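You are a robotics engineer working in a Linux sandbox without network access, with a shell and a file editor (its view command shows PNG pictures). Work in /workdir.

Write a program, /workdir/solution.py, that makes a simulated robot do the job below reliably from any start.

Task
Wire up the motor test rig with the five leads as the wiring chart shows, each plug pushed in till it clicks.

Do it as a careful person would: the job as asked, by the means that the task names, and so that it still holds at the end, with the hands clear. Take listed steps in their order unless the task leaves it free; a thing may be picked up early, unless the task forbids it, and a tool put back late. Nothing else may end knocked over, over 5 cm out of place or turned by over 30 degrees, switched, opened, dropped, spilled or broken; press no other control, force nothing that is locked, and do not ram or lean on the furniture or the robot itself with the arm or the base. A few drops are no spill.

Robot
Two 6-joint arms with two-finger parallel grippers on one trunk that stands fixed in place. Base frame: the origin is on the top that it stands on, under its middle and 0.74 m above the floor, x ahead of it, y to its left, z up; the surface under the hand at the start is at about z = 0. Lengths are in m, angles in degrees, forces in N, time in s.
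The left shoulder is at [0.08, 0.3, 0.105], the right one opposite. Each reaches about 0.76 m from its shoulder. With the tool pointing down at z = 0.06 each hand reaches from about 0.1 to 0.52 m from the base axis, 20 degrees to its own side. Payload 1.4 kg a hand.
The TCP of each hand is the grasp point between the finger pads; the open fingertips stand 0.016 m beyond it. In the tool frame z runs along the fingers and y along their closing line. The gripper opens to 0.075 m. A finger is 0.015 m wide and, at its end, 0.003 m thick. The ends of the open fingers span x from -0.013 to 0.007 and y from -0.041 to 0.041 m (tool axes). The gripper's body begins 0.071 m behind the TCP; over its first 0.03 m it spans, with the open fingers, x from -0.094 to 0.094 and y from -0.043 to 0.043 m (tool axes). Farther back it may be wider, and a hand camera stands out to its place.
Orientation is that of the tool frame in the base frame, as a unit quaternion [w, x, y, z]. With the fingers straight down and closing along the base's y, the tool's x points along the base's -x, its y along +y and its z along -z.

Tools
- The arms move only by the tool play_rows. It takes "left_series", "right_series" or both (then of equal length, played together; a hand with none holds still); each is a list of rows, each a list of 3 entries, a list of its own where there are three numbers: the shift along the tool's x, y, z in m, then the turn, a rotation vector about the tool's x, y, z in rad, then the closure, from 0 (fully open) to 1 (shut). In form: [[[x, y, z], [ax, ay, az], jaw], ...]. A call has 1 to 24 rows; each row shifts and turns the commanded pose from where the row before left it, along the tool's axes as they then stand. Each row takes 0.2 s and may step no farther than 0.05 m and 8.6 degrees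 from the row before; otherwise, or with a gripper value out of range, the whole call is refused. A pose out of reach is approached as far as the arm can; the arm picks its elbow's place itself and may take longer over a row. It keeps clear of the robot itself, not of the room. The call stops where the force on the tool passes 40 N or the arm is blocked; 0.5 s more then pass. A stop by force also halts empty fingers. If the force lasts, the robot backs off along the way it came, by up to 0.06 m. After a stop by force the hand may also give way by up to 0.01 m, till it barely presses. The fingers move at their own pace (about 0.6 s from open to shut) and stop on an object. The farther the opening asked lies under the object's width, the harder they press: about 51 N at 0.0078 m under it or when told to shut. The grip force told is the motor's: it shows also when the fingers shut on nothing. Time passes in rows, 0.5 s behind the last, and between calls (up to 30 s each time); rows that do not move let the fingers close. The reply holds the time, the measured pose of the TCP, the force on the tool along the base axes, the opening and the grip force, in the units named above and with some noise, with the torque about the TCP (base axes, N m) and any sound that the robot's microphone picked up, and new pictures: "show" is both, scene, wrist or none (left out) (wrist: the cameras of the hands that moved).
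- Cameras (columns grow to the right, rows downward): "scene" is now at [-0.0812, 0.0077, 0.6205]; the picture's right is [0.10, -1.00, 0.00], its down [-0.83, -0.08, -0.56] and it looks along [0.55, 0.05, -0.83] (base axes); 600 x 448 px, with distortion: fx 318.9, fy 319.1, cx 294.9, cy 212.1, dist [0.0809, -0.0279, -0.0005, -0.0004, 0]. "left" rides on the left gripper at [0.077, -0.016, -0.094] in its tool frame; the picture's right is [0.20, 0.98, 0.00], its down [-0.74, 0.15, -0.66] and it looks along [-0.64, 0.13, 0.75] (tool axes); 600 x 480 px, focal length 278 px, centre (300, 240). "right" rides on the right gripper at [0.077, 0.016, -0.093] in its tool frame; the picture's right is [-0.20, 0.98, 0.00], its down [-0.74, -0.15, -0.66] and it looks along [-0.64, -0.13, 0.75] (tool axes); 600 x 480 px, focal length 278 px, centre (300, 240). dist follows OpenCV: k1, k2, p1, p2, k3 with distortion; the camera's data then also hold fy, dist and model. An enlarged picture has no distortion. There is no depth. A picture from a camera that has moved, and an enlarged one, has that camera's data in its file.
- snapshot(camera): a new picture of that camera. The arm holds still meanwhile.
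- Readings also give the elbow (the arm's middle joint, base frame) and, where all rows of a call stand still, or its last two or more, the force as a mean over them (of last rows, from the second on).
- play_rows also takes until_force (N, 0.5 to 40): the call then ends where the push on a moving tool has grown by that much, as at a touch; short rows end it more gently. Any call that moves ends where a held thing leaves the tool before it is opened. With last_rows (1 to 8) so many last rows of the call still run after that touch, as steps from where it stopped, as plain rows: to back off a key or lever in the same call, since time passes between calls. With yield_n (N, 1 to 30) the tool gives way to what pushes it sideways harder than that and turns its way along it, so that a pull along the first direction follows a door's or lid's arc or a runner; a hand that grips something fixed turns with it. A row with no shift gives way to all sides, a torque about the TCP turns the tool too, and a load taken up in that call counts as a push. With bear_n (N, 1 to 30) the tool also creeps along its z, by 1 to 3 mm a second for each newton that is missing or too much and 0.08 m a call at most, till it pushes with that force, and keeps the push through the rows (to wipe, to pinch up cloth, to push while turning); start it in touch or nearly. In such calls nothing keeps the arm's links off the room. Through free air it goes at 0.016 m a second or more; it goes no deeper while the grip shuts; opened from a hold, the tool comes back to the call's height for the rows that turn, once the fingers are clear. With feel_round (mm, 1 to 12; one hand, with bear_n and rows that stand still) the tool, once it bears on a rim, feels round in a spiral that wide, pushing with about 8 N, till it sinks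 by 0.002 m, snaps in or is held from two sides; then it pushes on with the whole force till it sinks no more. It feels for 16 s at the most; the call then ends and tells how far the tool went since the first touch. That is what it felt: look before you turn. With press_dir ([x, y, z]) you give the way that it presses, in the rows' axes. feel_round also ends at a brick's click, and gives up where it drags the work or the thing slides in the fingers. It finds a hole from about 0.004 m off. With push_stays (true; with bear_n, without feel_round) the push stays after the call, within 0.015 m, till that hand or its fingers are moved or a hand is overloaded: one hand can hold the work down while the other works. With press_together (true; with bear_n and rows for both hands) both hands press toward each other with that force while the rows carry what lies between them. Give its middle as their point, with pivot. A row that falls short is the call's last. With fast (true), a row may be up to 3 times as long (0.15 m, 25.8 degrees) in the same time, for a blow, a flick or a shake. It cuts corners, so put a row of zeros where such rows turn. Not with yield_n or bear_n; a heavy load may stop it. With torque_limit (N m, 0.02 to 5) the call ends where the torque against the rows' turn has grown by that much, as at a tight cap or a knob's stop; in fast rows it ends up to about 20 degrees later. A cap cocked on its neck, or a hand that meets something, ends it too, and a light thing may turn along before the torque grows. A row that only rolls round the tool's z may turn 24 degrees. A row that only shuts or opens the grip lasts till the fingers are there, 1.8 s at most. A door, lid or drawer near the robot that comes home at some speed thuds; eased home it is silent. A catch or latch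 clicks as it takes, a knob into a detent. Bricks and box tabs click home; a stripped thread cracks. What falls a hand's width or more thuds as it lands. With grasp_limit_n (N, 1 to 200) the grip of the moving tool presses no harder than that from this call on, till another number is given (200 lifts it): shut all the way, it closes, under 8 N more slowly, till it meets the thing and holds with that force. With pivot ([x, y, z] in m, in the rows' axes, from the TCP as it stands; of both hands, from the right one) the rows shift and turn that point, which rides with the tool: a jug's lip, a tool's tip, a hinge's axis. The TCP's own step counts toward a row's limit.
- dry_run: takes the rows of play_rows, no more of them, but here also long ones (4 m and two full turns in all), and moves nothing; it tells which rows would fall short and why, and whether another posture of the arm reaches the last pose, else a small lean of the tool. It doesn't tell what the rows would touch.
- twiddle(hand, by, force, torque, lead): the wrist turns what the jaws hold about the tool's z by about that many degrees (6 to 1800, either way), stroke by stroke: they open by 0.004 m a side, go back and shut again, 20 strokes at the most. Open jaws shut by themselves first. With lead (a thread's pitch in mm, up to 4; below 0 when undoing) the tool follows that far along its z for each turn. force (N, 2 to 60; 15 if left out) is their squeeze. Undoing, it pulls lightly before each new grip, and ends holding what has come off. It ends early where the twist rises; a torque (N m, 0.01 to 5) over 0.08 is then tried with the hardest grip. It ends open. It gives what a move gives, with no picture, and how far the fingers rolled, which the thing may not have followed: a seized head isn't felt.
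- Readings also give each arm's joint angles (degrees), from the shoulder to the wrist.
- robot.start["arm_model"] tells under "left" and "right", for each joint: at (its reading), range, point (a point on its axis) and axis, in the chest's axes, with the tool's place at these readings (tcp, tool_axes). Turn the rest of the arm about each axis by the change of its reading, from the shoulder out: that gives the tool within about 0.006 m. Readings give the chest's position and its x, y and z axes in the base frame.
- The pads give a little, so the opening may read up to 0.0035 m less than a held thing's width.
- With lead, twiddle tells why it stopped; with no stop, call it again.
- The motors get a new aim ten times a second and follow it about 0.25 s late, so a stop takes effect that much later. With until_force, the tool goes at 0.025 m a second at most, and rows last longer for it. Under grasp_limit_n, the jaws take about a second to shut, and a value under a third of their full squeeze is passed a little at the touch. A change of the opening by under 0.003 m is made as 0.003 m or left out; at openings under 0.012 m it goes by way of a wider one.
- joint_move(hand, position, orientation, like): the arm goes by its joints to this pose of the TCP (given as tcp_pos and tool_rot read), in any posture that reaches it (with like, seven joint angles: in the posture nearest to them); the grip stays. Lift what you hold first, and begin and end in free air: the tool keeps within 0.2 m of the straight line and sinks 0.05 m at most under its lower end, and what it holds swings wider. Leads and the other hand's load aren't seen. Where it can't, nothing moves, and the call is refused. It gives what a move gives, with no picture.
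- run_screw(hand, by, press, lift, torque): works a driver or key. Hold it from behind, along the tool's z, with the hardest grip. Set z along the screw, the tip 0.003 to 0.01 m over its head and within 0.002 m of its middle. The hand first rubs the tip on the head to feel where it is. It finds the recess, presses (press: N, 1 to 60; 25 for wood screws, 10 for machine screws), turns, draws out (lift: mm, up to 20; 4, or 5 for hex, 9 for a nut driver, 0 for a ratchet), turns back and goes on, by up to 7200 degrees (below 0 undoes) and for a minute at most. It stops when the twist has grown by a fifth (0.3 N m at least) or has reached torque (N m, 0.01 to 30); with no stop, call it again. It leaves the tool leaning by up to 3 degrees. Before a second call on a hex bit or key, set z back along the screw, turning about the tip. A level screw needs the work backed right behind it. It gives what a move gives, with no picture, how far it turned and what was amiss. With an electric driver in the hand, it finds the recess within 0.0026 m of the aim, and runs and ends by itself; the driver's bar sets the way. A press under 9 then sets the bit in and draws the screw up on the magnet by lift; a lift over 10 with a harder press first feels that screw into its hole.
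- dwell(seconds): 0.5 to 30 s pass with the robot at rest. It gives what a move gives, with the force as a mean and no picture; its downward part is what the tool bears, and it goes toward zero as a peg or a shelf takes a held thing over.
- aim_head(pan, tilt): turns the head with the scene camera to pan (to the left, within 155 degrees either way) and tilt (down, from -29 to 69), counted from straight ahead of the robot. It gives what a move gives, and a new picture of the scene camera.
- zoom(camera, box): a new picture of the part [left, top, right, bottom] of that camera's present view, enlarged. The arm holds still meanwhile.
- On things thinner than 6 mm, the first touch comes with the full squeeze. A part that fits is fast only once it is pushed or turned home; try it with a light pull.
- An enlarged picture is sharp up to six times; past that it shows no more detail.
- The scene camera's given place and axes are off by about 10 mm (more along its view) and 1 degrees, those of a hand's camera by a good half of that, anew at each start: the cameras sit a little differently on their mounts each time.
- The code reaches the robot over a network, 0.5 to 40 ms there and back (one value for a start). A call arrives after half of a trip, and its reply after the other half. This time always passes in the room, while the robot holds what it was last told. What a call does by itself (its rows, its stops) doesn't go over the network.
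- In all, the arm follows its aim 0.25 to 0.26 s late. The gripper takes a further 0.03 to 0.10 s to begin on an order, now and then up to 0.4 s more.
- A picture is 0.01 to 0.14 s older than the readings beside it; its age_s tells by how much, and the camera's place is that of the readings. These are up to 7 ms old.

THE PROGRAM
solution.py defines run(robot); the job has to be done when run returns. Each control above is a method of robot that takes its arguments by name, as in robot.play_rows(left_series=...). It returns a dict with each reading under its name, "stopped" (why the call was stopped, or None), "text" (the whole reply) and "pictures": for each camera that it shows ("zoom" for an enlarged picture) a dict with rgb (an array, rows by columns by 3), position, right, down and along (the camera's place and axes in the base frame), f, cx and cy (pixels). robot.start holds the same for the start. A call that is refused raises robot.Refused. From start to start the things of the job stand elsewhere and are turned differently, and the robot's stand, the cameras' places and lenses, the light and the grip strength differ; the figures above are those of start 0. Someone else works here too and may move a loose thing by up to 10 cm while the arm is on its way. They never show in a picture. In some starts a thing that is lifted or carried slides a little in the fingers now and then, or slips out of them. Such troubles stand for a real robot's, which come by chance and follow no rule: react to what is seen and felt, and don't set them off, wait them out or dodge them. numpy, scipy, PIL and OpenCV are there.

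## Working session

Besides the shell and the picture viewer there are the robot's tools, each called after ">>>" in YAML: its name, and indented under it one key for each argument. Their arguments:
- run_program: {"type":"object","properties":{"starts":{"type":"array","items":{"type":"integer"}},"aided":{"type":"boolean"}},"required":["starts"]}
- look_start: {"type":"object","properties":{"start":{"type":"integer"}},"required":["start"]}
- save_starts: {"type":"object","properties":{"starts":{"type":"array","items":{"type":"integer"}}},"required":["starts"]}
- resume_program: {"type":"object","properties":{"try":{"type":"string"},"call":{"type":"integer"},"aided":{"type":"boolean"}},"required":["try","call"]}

Start 0 reads:
time: 0.0
left_tcp_pos: [0.3975, 0.295, 0.1146]
left_tool_rot: [-0.006, -0.002, 1.0, -0.005]
left_wrist_force: [0.8, -0.1, -0.6]
left_torque: [0.02, 0.02, -0.02]
left_grip_width: 0.075
left_finger_force: 0.1
left_joint angles: [0.5, 25.2, 0.0, 76.2, 79.3, 89.4, 0.7]
left_elbow: [0.192, 0.299, 0.3442]
right_tcp_pos: [0.3981, -0.2953, 0.1223]
right_tool_rot: [-0.01, 0.002, 1.0, 0.004]
right_wrist_force: [0.0, 0.3, -0.6]
right_torque: [0.02, 0.0, -0.04]
right_grip_width: 0.075
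right_finger_force: 0.1
right_joint angles: [0.4, 25.9, 0.0, 73.5, 81.8, 89.5, 0.7]
right_elbow: [0.1961, -0.299, 0.342]
chest position: [0.0001, -0.0001, 0.105]
chest axes: [[1.0, 0.0, 0.0], [0.0, 1.0, 0.0], [0.0, 0.0, 1.0]]
head pan, tilt: [5.6, 56.3]
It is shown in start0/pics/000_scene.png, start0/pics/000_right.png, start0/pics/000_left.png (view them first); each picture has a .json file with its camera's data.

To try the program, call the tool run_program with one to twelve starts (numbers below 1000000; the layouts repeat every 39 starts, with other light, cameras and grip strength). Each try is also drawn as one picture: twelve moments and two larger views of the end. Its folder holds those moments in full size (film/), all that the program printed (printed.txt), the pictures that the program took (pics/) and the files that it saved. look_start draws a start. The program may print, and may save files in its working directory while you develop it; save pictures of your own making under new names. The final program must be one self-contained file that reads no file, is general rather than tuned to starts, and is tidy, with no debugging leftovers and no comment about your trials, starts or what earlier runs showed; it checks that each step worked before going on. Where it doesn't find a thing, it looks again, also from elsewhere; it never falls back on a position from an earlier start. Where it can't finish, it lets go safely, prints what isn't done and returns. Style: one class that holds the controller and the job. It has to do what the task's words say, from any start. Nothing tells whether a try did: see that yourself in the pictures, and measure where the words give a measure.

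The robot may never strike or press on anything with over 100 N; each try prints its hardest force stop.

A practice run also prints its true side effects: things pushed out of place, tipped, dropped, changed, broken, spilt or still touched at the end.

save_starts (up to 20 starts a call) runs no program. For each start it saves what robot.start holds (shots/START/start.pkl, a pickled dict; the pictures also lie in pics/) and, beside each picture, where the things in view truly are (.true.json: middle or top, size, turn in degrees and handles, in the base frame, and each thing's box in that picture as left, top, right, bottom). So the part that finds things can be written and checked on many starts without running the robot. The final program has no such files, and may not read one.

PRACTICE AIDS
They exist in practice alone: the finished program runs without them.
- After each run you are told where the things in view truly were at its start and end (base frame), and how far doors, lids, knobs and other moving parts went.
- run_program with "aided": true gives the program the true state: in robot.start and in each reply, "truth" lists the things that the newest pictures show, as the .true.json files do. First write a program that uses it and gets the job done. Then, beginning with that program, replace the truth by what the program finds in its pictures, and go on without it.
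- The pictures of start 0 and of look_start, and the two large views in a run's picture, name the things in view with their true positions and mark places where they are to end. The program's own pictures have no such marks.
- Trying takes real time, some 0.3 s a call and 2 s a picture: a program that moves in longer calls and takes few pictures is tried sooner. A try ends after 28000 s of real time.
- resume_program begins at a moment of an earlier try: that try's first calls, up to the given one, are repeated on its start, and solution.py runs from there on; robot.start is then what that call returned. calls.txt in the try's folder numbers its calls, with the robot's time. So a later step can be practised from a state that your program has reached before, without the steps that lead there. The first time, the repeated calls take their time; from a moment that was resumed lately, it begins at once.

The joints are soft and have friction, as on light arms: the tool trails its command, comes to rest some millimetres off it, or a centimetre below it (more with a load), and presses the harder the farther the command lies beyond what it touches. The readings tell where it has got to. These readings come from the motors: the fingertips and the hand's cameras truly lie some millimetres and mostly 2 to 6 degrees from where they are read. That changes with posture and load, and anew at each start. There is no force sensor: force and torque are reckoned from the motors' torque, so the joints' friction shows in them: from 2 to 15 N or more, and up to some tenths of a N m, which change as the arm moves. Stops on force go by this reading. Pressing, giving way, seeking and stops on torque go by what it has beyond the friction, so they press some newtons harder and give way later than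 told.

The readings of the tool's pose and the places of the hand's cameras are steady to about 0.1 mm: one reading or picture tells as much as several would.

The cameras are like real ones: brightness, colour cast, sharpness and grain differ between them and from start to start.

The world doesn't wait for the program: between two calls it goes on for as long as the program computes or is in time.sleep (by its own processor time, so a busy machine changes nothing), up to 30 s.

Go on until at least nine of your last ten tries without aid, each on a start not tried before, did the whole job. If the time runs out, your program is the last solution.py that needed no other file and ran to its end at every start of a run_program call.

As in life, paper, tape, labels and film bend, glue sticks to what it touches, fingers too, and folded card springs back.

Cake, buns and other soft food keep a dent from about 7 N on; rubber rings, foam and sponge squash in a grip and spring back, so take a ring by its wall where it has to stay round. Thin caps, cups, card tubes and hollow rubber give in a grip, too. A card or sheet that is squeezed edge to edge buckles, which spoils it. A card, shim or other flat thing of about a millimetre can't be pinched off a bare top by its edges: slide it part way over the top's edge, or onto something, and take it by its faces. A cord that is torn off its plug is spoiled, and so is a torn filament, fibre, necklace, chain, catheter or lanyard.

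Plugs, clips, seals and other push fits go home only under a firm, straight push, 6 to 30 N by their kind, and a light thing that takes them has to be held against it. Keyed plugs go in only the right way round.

```bash
cd /workdir; ls -laR . | head -50; cat start0/pics/*.json; nproc; free -g; python3 -V
```

```text
.:
total 16
drwxr-xr-x  4 agent agent 4096 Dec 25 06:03 .
drwxr-xr-x 22 root  root  4096 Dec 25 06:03 ..
drwxr-xr-x  2 agent agent 4096 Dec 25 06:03 pics
drwxr-xr-x  3 agent agent 4096 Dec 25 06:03 start0

./pics:
total 8
drwxr-xr-x 2 agent agent 4096 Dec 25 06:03 .
drwxr-xr-x 4 agent agent 4096 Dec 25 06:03 ..

./start0:
total 12
drwxr-xr-x 3 agent agent 4096 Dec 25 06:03 .
drwxr-xr-x 4 agent agent 4096 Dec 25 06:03 ..
drwxr-xr-x 2 agent agent 4096 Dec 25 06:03 pics

./start0/pics:
total 1164
drwxr-xr-x 2 agent agent   4096 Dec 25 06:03 .
drwxr-xr-x 3 agent agent   4096 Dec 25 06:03 ..
-rw-r--r-- 1 agent agent    197 Jan  1  1970 000_left.json
-rw-r--r-- 1 agent agent 356225 Jan  1  1970 000_left.png
-rw-r--r-- 1 agent agent    199 Jan  1  1970 000_right.json
-rw-r--r-- 1 agent agent 387009 Jan  1  1970 000_right.png
-rw-r--r-- 1 agent agent    278 Jan  1  1970 000_scene.json
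-rw-r--r-- 1 agent agent 424270 Jan  1  1970 000_scene.png
{"position": [0.3216, 0.2788, 0.2073], "right": [-0.2073, 0.9782, -0.0092], "down": [0.7457, 0.164, 0.6457], "along": [0.6332, 0.127, -0.7635], "f": 278.4, "cx": 300.0, "cy": 240.0, "age_s": 0.018}{"position": [0.3222, -0.2803, 0.2168], "right": [0.2071, 0.9783, 0.0044], "down": [0.7507, -0.1619, 0.6404], "along": [0.6272, -0.1293, -0.768], "f": 278.4, "cx": 300.0, "cy": 240.0, "age_s": 0.035}{"position": [-0.0812, 0.0077, 0.6205], "right": [0.0972, -0.9953, 0.0], "down": [-0.8276, -0.0808, -0.5555], "along": [0.5529, 0.054, -0.8315], "f": 318.9, "cx": 294.9, "cy": 212.1, "fy": 319.1, "dist": [0.0809, -0.0279, -0.0005, -0.0004, 0], "model": "radial", "age_s": 0.021}2
               total        used        free      shared  buff/cache   available
Mem:               3           0           3           0           0           3
Swap:              0           0           0
Python 3.13.15
```

View /workdir/start0/pics/000_scene.png

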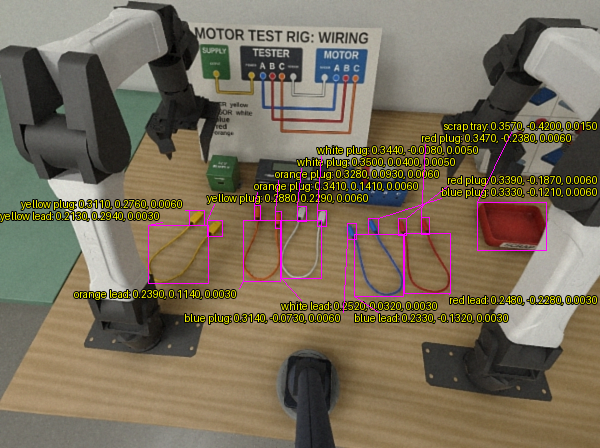

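View /workdir/start0/pics/000_right.png

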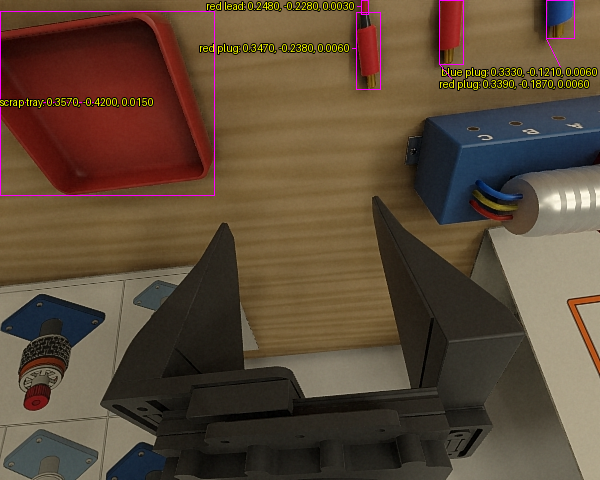

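View /workdir/start0/pics/000_left.png

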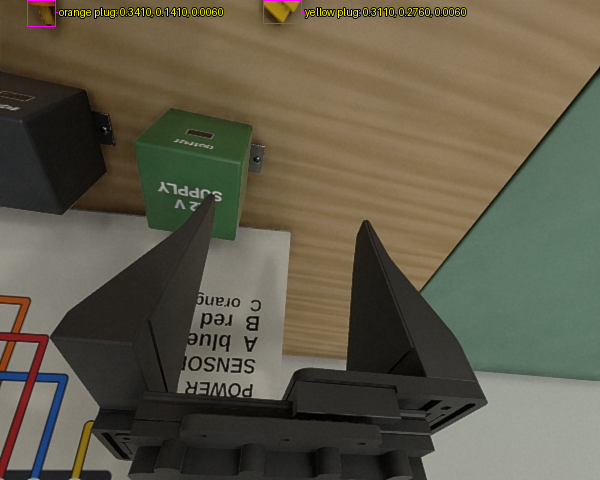

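>>> save_starts:
  starts: [0,1,2,3,4,5,6,7,8,9,10,11,12,13,14,15,16,17,18,19]

```text
shots/0: start.pkl, pics/000_scene.true.json, pics/000_right.true.json, pics/000_left.true.json
shots/1: start.pkl, pics/000_scene.true.json, pics/000_right.true.json, pics/000_left.true.json
shots/2: start.pkl, pics/000_scene.true.json, pics/000_right.true.json, pics/000_left.true.json
shots/3: start.pkl, pics/000_scene.true.json, pics/000_right.true.json, pics/000_left.true.json
shots/4: start.pkl, pics/000_scene.true.json, pics/000_right.true.json, pics/000_left.true.json
shots/5: start.pkl, pics/000_scene.true.json, pics/000_right.true.json, pics/000_left.true.json
shots/6: start.pkl, pics/000_scene.true.json, pics/000_right.true.json, pics/000_left.true.json
shots/7: start.pkl, pics/000_scene.true.json, pics/000_right.true.json, pics/000_left.true.json
shots/8: start.pkl, pics/000_scene.true.json, pics/000_right.true.json, pics/000_left.true.json
shots/9: start.pkl, pics/000_scene.true.json, pics/000_right.true.json, pics/000_left.true.json
shots/10: start.pkl, pics/000_scene.true.json, pics/000_right.true.json, pics/000_left.true.json
shots/11: start.pkl, pics/000_scene.true.json, pics/000_right.true.json, pics/000_left.true.json
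shots/12: start.pkl, pics/000_scene.true.json, pics/000_right.true.json, pics/000_left.true.json
shots/13: start.pkl, pics/000_scene.true.json, pics/000_right.true.json, pics/000_left.true.json
shots/14: start.pkl, pics/000_scene.true.json, pics/000_right.true.json, pics/000_left.true.json
shots/15: start.pkl, pics/000_scene.true.json, pics/000_right.true.json, pics/000_left.true.json
shots/16: start.pkl, pics/000_scene.true.json, pics/000_right.true.json, pics/000_left.true.json
shots/17: start.pkl, pics/000_scene.true.json, pics/000_right.true.json, pics/000_left.true.json
shots/18: start.pkl, pics/000_scene.true.json, pics/000_right.true.json, pics/000_left.true.json
shots/19: start.pkl, pics/000_scene.true.json, pics/000_right.true.json, pics/000_left.true.json
```

>>> look_start:
  start: 1

```text
time: 0.0
left_tcp_pos: [0.3987, 0.2948, 0.1191]
left_tool_rot: [-0.004, -0.003, 1.0, -0.005]
left_wrist_force: [-0.1, -0.2, 0.6]
left_torque: [0.0, -0.03, 0.01]
left_grip_width: 0.075
left_finger_force: 0.1
left_joint angles: [0.5, 25.2, 0.0, 75.1, 80.1, 89.4, 0.8]
left_elbow: [0.1931, 0.2991, 0.3439]
right_tcp_pos: [0.3976, -0.2948, 0.1259]
right_tool_rot: [-0.013, 0.003, 1.0, 0.005]
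right_wrist_force: [1.7, 0.1, 1.0]
right_torque: [-0.02, 0.02, 0.02]
right_grip_width: 0.075
right_finger_force: 0.0
right_joint angles: [0.5, 26.2, 0.0, 72.3, 83.0, 89.4, 0.8]
right_elbow: [0.1971, -0.2989, 0.342]
chest position: [-0.0002, -0.0, 0.1052]
chest axes: [[1.0, 0.0, 0.0], [0.0, 1.0, 0.0], [0.0, 0.0, 1.0]]
head pan, tilt: [-3.9, 54.1]
pictures: runs/002_start1/pics/000_scene.png, runs/002_start1/pics/000_right.png, runs/002_start1/pics/000_left.png
```

```bash
cd /workdir; ls shots/0 shots/0/pics; cat shots/0/pics/000_scene.true.json; echo; cat shots/0/pics/000_left.true.json; python3 -c "
import pickle
d=pickle.load(open('shots/0/start.pkl','rb'))
for k,v in d.items():
    if k=='pictures':
        for c,p in v.items(): print(c,{a:(b if a!='rgb' else b.shape) for a,b in p.items()})
    else: print(k,':',v)
"; pip list 2>/dev/null
```

```text
shots/0:
pics
start.pkl

shots/0/pics:
000_left.json
000_left.png
000_left.true.json
000_right.json
000_right.png
000_right.true.json
000_scene.json
000_scene.png
000_scene.true.json
{"time_s": 0.0, "things": [{"name": "yellow lead", "centre": [0.213, 0.294, 0.003], "corners": [[0.158, 0.295, 0.002], [0.268, 0.239, 0.006], [0.29, 0.286, 0.006], [0.186, 0.341, 0.002]], "top_z": 0.006, "box": [148, 225, 208, 283]}, {"name": "yellow plug", "centre": [0.311, 0.276, 0.006], "size": [0.018, 0.011, 0.032], "yaw": -115.0, "tilt": 90, "foot_top_z": [0.0, 0.011], "box": [189, 210, 204, 225]}, {"name": "yellow plug", "centre": [0.288, 0.229, 0.006], "size": [0.018, 0.011, 0.032], "yaw": -115.0, "tilt": 90, "foot_top_z": [0.0, 0.011], "box": [207, 220, 222, 236]}, {"name": "orange lead", "centre": [0.239, 0.114, 0.003], "corners": [[0.185, 0.094, 0.002], [0.306, 0.092, 0.006], [0.318, 0.139, 0.006], [0.199, 0.145, 0.002]], "top_z":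 0.006, "box": [243, 220, 280, 281]}, {"name": "orange plug", "centre": [0.341, 0.141, 0.006], "size": [0.012, 0.012, 0.036], "yaw": -83.0, "tilt": 90, "foot_top_z": [0.0, 0.012], "box": [254, 205, 260, 220]}, {"name": "orange plug", "centre": [0.328, 0.093, 0.006], "size": [0.012, 0.012, 0.036], "yaw": -87.0, "tilt": 90, "foot_top_z": [0.0, 0.012], "box": [275, 211, 281, 228]}, {"name": "white lead", "centre": [0.252, 0.032, 0.003], "corners": [[0.198, 0.015, 0.002], [0.322, -0.005, 0.005], [0.328, 0.045, 0.005], [0.207, 0.063, 0.002]], "top_z": 0.005, "box": [281, 220, 321, 278]}, {"name": "white plug", "centre": [0.35, 0.04, 0.005], "size": [0.015, 0.01, 0.032], "yaw": -101.0, "tilt": 90, "foot_top_z": [0.0, 0.01], "box": [297, 206, 306, 221]}, {"name": "white plug", "centre": [0.344, -0.008, 0.005], "size": [0.015, 0.01, 0.032], "yaw": -98.0, "tilt": 90, "foot_top_z": [0.0, 0.01], "box": [317, 210, 326, 226]}, {"name": "blue lead", "centre": [0.233, -0.132, 0.003], "corners": [[0.177, -0.128, 0.002], [0.195, -0.175, 0.002], [0.312, -0.129, 0.006], [0.293, -0.081, 0.006]], "top_z": 0.006, "box": [354, 234, 403, 296]}, {"name": "blue plug", "centre": [0.314, -0.073, 0.006], "size": [0.012, 0.012, 0.036], "yaw": -68.0, "tilt": 90, "foot_top_z": [0.0, 0.012], "box": [347, 223, 356, 239]}, {"name": "blue plug", "centre": [0.333, -0.121, 0.006], "size": [0.012, 0.012, 0.036], "yaw": -68.0, "tilt": 90, "foot_top_z": [0.0, 0.012], "box": [368, 218, 378, 234]}, {"name": "red lead", "centre": [0.248, -0.228, 0.003], "corners": [[0.199, -0.205, 0.002], [0.205, -0.265, 0.002], [0.325, -0.242, 0.006], [0.316, -0.19, 0.006]], "top_z": 0.006, "box": [404, 233, 450, 293]}, {"name": "red plug", "centre": [0.339, -0.187, 0.006], "size": [0.012, 0.012, 0.036], "yaw": -80.0, "tilt": 90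, "foot_top_z": [0.0, 0.012], "box": [398, 218, 406, 235]}, {"name": "red plug", "centre": [0.347, -0.238, 0.006], "size": [0.012, 0.012, 0.036], "yaw": -80.0, "tilt": 90, "foot_top_z": [0.0, 0.012], "box": [421, 217, 429, 234]}, {"name": "scrap tray", "centre": [0.357, -0.42, 0.015], "size": [0.12, 0.1, 0.03], "yaw": -90.0, "tilt": 0, "foot_top_z": [0.0, 0.03], "box": [477, 202, 546, 250]}]}
{"time_s": 0.0, "things": [{"name": "yellow lead", "centre": [0.213, 0.294, 0.003], "corners": [[0.158, 0.295, 0.002], [0.268, 0.239, 0.006], [0.29, 0.286, 0.006], [0.186, 0.341, 0.002]], "top_z": 0.006}, {"name": "yellow plug", "centre": [0.311, 0.276, 0.006], "size": [0.018, 0.011, 0.032], "yaw": -115.0, "tilt": 90, "foot_top_z": [0.0, 0.011], "box": [263, 0, 301, 23]}, {"name": "yellow plug", "centre": [0.288, 0.229, 0.006], "size": [0.018, 0.011, 0.032], "yaw": -115.0, "tilt": 90, "foot_top_z": [0.0, 0.011]}, {"name": "orange lead", "centre": [0.239, 0.114, 0.003], "corners": [[0.185, 0.094, 0.002], [0.306, 0.092, 0.006], [0.318, 0.139, 0.006], [0.199, 0.145, 0.002]], "top_z": 0.006}, {"name": "orange plug", "centre": [0.341, 0.141, 0.006], "size": [0.012, 0.012, 0.036], "yaw": -83.0, "tilt": 90, "foot_top_z": [0.0, 0.012], "box": [27, 0, 55, 26]}, {"name": "orange plug", "centre": [0.328, 0.093, 0.006], "size": [0.012, 0.012, 0.036], "yaw": -87.0, "tilt": 90, "foot_top_z": [0.0, 0.012]}, {"name": "white lead", "centre": [0.252, 0.032, 0.003], "corners": [[0.198, 0.015, 0.002], [0.322, -0.005, 0.005], [0.328, 0.045, 0.005], [0.207, 0.063, 0.002]], "top_z": 0.005}, {"name": "white plug", "centre": [0.35, 0.04, 0.005], "size": [0.015, 0.01, 0.032], "yaw": -101.0, "tilt": 90, "foot_top_z": [0.0, 0.01]}, {"name": "white plug", "centre": [0.344, -0.008, 0.005], "size": [0.015, 0.01,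 0.032], "yaw": -98.0, "tilt": 90, "foot_top_z": [0.0, 0.01]}, {"name": "blue lead", "centre": [0.233, -0.132, 0.003], "corners": [[0.177, -0.128, 0.002], [0.195, -0.175, 0.002], [0.312, -0.129, 0.006], [0.293, -0.081, 0.006]], "top_z": 0.006}, {"name": "blue plug", "centre": [0.314, -0.073, 0.006], "size": [0.012, 0.012, 0.036], "yaw": -68.0, "tilt": 90, "foot_top_z": [0.0, 0.012]}, {"name": "blue plug", "centre": [0.333, -0.121, 0.006], "size": [0.012, 0.012, 0.036], "yaw": -68.0, "tilt": 90, "foot_top_z": [0.0, 0.012]}, {"name": "red lead", "centre": [0.248, -0.228, 0.003], "corners": [[0.199, -0.205, 0.002], [0.205, -0.265, 0.002], [0.325, -0.242, 0.006], [0.316, -0.19, 0.006]], "top_z": 0.006}, {"name": "red plug", "centre": [0.339, -0.187, 0.006], "size": [0.012, 0.012, 0.036], "yaw": -80.0, "tilt": 90, "foot_top_z": [0.0, 0.012]}, {"name": "red plug", "centre": [0.347, -0.238, 0.006], "size": [0.012, 0.012, 0.036], "yaw": -80.0, "tilt": 90, "foot_top_z": [0.0, 0.012]}, {"name": "scrap tray", "centre": [0.357, -0.42, 0.015], "size": [0.12, 0.1, 0.03], "yaw": -90.0, "tilt": 0, "foot_top_z": [0.0, 0.03]}]}stopped : None
text : time: 0.0
left_tcp_pos: [0.3975, 0.295, 0.1146]
left_tool_rot: [-0.006, -0.002, 1.0, -0.005]
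left_wrist_force: [0.8, -0.1, -0.6]
left_torque: [0.02, 0.02, -0.02]
left_grip_width: 0.075
left_finger_force: 0.1
left_joint angles: [0.5, 25.2, 0.0, 76.2, 79.3, 89.4, 0.7]
left_elbow: [0.192, 0.299, 0.3442]
right_tcp_pos: [0.3981, -0.2953, 0.1223]
right_tool_rot: [-0.01, 0.002, 1.0, 0.004]
right_wrist_force: [0.0, 0.3, -0.6]
right_torque: [0.02, 0.0, -0.04]
right_grip_width: 0.075
right_finger_force: 0.1
right_joint angles: [0.4, 25.9, 0.0, 73.5, 81.8, 89.5, 0.7]
right_elbow: [0.1961, -0.299, 0.342]
chest position: [0.0001, -0.0001, 0.105]
chest axes: [[1.0, 0.0, 0.0], [0.0, 1.0, 0.0], [0.0, 0.0, 1.0]]
head pan, tilt: [5.6, 56.3]
time : 0.0
left_tcp_pos : [0.3975, 0.295, 0.1146]
left_tool_rot : [-0.006, -0.002, 1.0, -0.005]
left_wrist_force : [0.8, -0.1, -0.6]
left_torque : [0.02, 0.02, -0.02]
left_grip_width : 0.075
left_finger_force : 0.1
left_joint angles : [0.5, 25.2, 0.0, 76.2, 79.3, 89.4, 0.7]
left_elbow : [0.192, 0.299, 0.3442]
right_tcp_pos : [0.3981, -0.2953, 0.1223]
right_tool_rot : [-0.01, 0.002, 1.0, 0.004]
right_wrist_force : [0.0, 0.3, -0.6]
right_torque : [0.02, 0.0, -0.04]
right_grip_width : 0.075
right_finger_force : 0.1
right_joint angles : [0.4, 25.9, 0.0, 73.5, 81.8, 89.5, 0.7]
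right_elbow : [0.1961, -0.299, 0.342]
chest position : [0.0001, -0.0001, 0.105]
chest axes : [[1.0, 0.0, 0.0], [0.0, 1.0, 0.0], [0.0, 0.0, 1.0]]
head pan, tilt : [5.6, 56.3]
scene {'position': array([-0.0812,  0.0077,  0.6205]), 'right': array([ 0.0972, -0.9953,  0.    ]), 'down': array([-0.8276, -0.0808, -0.5555]), 'along': array([ 0.5529,  0.054 , -0.8315]), 'f': 318.9, 'cx': 294.9, 'cy': 212.1, 'fy': 319.1, 'dist': array([ 0.0809, -0.0279, -0.0005, -0.0004,  0.    ]), 'model': 'radial', 'age_s': 0.021, 'rgb': (448, 600, 3)}
right {'position': array([ 0.3222, -0.2803,  0.2168]), 'right': array([0.2071, 0.9783, 0.0044]), 'down': array([ 0.7507, -0.1619,  0.6404]), 'along': array([ 0.6272, -0.1293, -0.768 ]), 'f': 278.4, 'cx': 300.0, 'cy': 240.0, 'age_s': 0.035, 'rgb': (480, 600, 3)}
left {'position': array([0.3216, 0.2788, 0.2073]), 'right': array([-0.2073,  0.9782, -0.0092]), 'down': array([0.7457, 0.164 , 0.6457]), 'along': array([ 0.6332,  0.127 , -0.7635]), 'f': 278.4, 'cx': 300.0, 'cy': 240.0, 'age_s': 0.018, 'rgb': (480, 600, 3)}
arm_model : {'left': {'at': [0.47, 25.21, 0.0, 76.21, 79.27, 89.36, 0.71], 'range': [[-148.0, 173.0], [-88.0, 118.0], [0.0, 0.0], [2.0, 175.0], [-88.0, 88.0], [2.0, 178.0], [-118.0, 118.0]], 'point': [[0.06, 0.3, -0.0409], [0.08, 0.2998, 0.0], [0.08, 0.2998, 0.0], [0.1925, 0.2989, 0.2389], [0.4445, 0.2968, 0.2492], [0.4831, 0.2965, 0.1747], [0.4431, 0.2965, 0.1399]], 'axis': [[0.0, 0.0, -1.0], [0.0082, 1.0, 0.0], [0.0, 0.0, 0.0], [0.0082, 1.0, 0.0], [0.0082, 1.0, 0.0], [0.9999, -0.0082, -0.0122], [0.0123, 0.0111, 0.9999]], 'slides': [False, False, False, False, False, False, False], 'tcp': [0.3975, 0.2948, 0.0094], 'tool_axes': [[-0.9999, -0.0042, 0.0123], [-0.0043, 0.9999, -0.011], [-0.0123, -0.0111, -0.9999]]}, 'right': {'at': [0.44, 25.95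, 0.0, 73.46, 81.76, 89.45, 0.67], 'range': [[-148.0, 173.0], [-88.0, 118.0], [0.0, 0.0], [2.0, 175.0], [-88.0, 88.0], [2.0, 178.0], [-118.0, 118.0]], 'point': [[0.06, -0.3, -0.0409], [0.08, -0.2998, 0.0], [0.08, -0.2998, 0.0], [0.1955, -0.2989, 0.2374], [0.447, -0.297, 0.2566], [0.485, -0.2968, 0.1818], [0.4448, -0.2967, 0.1473]], 'axis': [[0.0, 0.0, 1.0], [-0.0076, 1.0, 0.0], [0.0, 0.0, 0.0], [-0.0076, 1.0, 0.0], [-0.0076, 1.0, 0.0], [-0.9998, -0.0076, 0.0203], [-0.0203, 0.0094, -0.9998]], 'slides': [False, False, False, False, False, False, False], 'tcp': [0.3981, -0.2953, 0.0172], 'tool_axes': [[-0.9998, 0.0042, 0.0204], [0.0043, 0.9999, 0.0093], [-0.0203, 0.0094, -0.9998]]}}
```

>>> save_starts:
  starts: [20,21,22,23,24,25,26,27,28,29,30,31,32,33,34,35,36,37,38]

```text
shots/20: start.pkl, pics/000_scene.true.json, pics/000_right.true.json, pics/000_left.true.json
shots/21: start.pkl, pics/000_scene.true.json, pics/000_right.true.json, pics/000_left.true.json
shots/22: start.pkl, pics/000_scene.true.json, pics/000_right.true.json, pics/000_left.true.json
shots/23: start.pkl, pics/000_scene.true.json, pics/000_right.true.json, pics/000_left.true.json
shots/24: start.pkl, pics/000_scene.true.json, pics/000_right.true.json, pics/000_left.true.json
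shots/25: start.pkl, pics/000_scene.true.json, pics/000_right.true.json, pics/000_left.true.json
shots/26: start.pkl, pics/000_scene.true.json, pics/000_right.true.json, pics/000_left.true.json
shots/27: start.pkl, pics/000_scene.true.json, pics/000_right.true.json, pics/000_left.true.json
shots/28: start.pkl, pics/000_scene.true.json, pics/000_right.true.json, pics/000_left.true.json
shots/29: start.pkl, pics/000_scene.true.json, pics/000_right.true.json, pics/000_left.true.json
shots/30: start.pkl, pics/000_scene.true.json, pics/000_right.true.json, pics/000_left.true.json
shots/31: start.pkl, pics/000_scene.true.json, pics/000_right.true.json, pics/000_left.true.json
shots/32: start.pkl, pics/000_scene.true.json, pics/000_right.true.json, pics/000_left.true.json
shots/33: start.pkl, pics/000_scene.true.json, pics/000_right.true.json, pics/000_left.true.json
shots/34: start.pkl, pics/000_scene.true.json, pics/000_right.true.json, pics/000_left.true.json
shots/35: start.pkl, pics/000_scene.true.json, pics/000_right.true.json, pics/000_left.true.json
shots/36: start.pkl, pics/000_scene.true.json, pics/000_right.true.json, pics/000_left.true.json
shots/37: start.pkl, pics/000_scene.true.json, pics/000_right.true.json, pics/000_left.true.json
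shots/38: start.pkl, pics/000_scene.true.json, pics/000_right.true.json, pics/000_left.true.json
```

View /workdir/runs/002_start1/pics/000_scene.png

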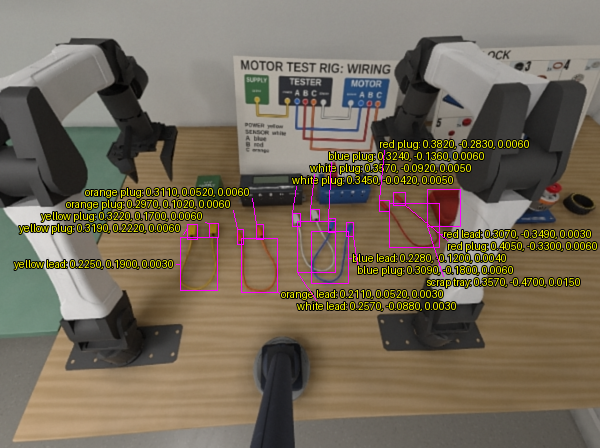

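```bash
cd /workdir; mkdir -p tmp; cat > sheet.py <<'E'
import pickle,numpy as np,cv2
from PIL import Image
def load(s): return pickle.load(open(f'shots/{s}/start.pkl','rb'))
for k in range(0,39,6):
    ims=[]
    for s in range(k,k+6):
        if s>38: ims.append(np.zeros_like(ims[0])); continue
        im=load(s)['pictures']['scene']['rgb'][0:340,60:600].copy()
        im=cv2.resize(im,None,fx=1.4,fy=1.4,interpolation=cv2.INTER_CUBIC)
        cv2.putText(im,str(s),(5,25),0,1,(255,255,0),2)
        ims.append(im)
    Image.fromarray(np.vstack([np.hstack(ims[i:i+2]) for i in (0,2,4)])).save(f'tmp/sheet{k//6}.png')
E
python3 sheet.py; python3 -c "import scipy,cv2,numpy,PIL;print(scipy.__version__,cv2.__version__,numpy.__version__,PIL.__version__)"; python3 -c "import matplotlib" ; python3 -c "import torch"; python3 -c "import sklearn"; which gcc g++ cc
```

```text
1.16.1 4.12.0 2.3.5 12.3.0Traceback (most recent call last):
  File "<string>", line 1, in <module>
    import matplotlib
ModuleNotFoundError: No module named 'matplotlib'
Traceback (most recent call last):
  File "<string>", line 1, in <module>
    import torch
ModuleNotFoundError: No module named 'torch'
Traceback (most recent call last):
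  File "<string>", line 1, in <module>
    import sklearn
ModuleNotFoundError: No module named 'sklearn'
which: no gcc in (/usr/local/sbin:/usr/local/bin:/usr/sbin:/usr/bin:/sbin:/bin)
which: no g++ in (/usr/local/sbin:/usr/local/bin:/usr/sbin:/usr/bin:/sbin:/bin)
which: no cc in (/usr/local/sbin:/usr/local/bin:/usr/sbin:/usr/bin:/sbin:/bin)
```

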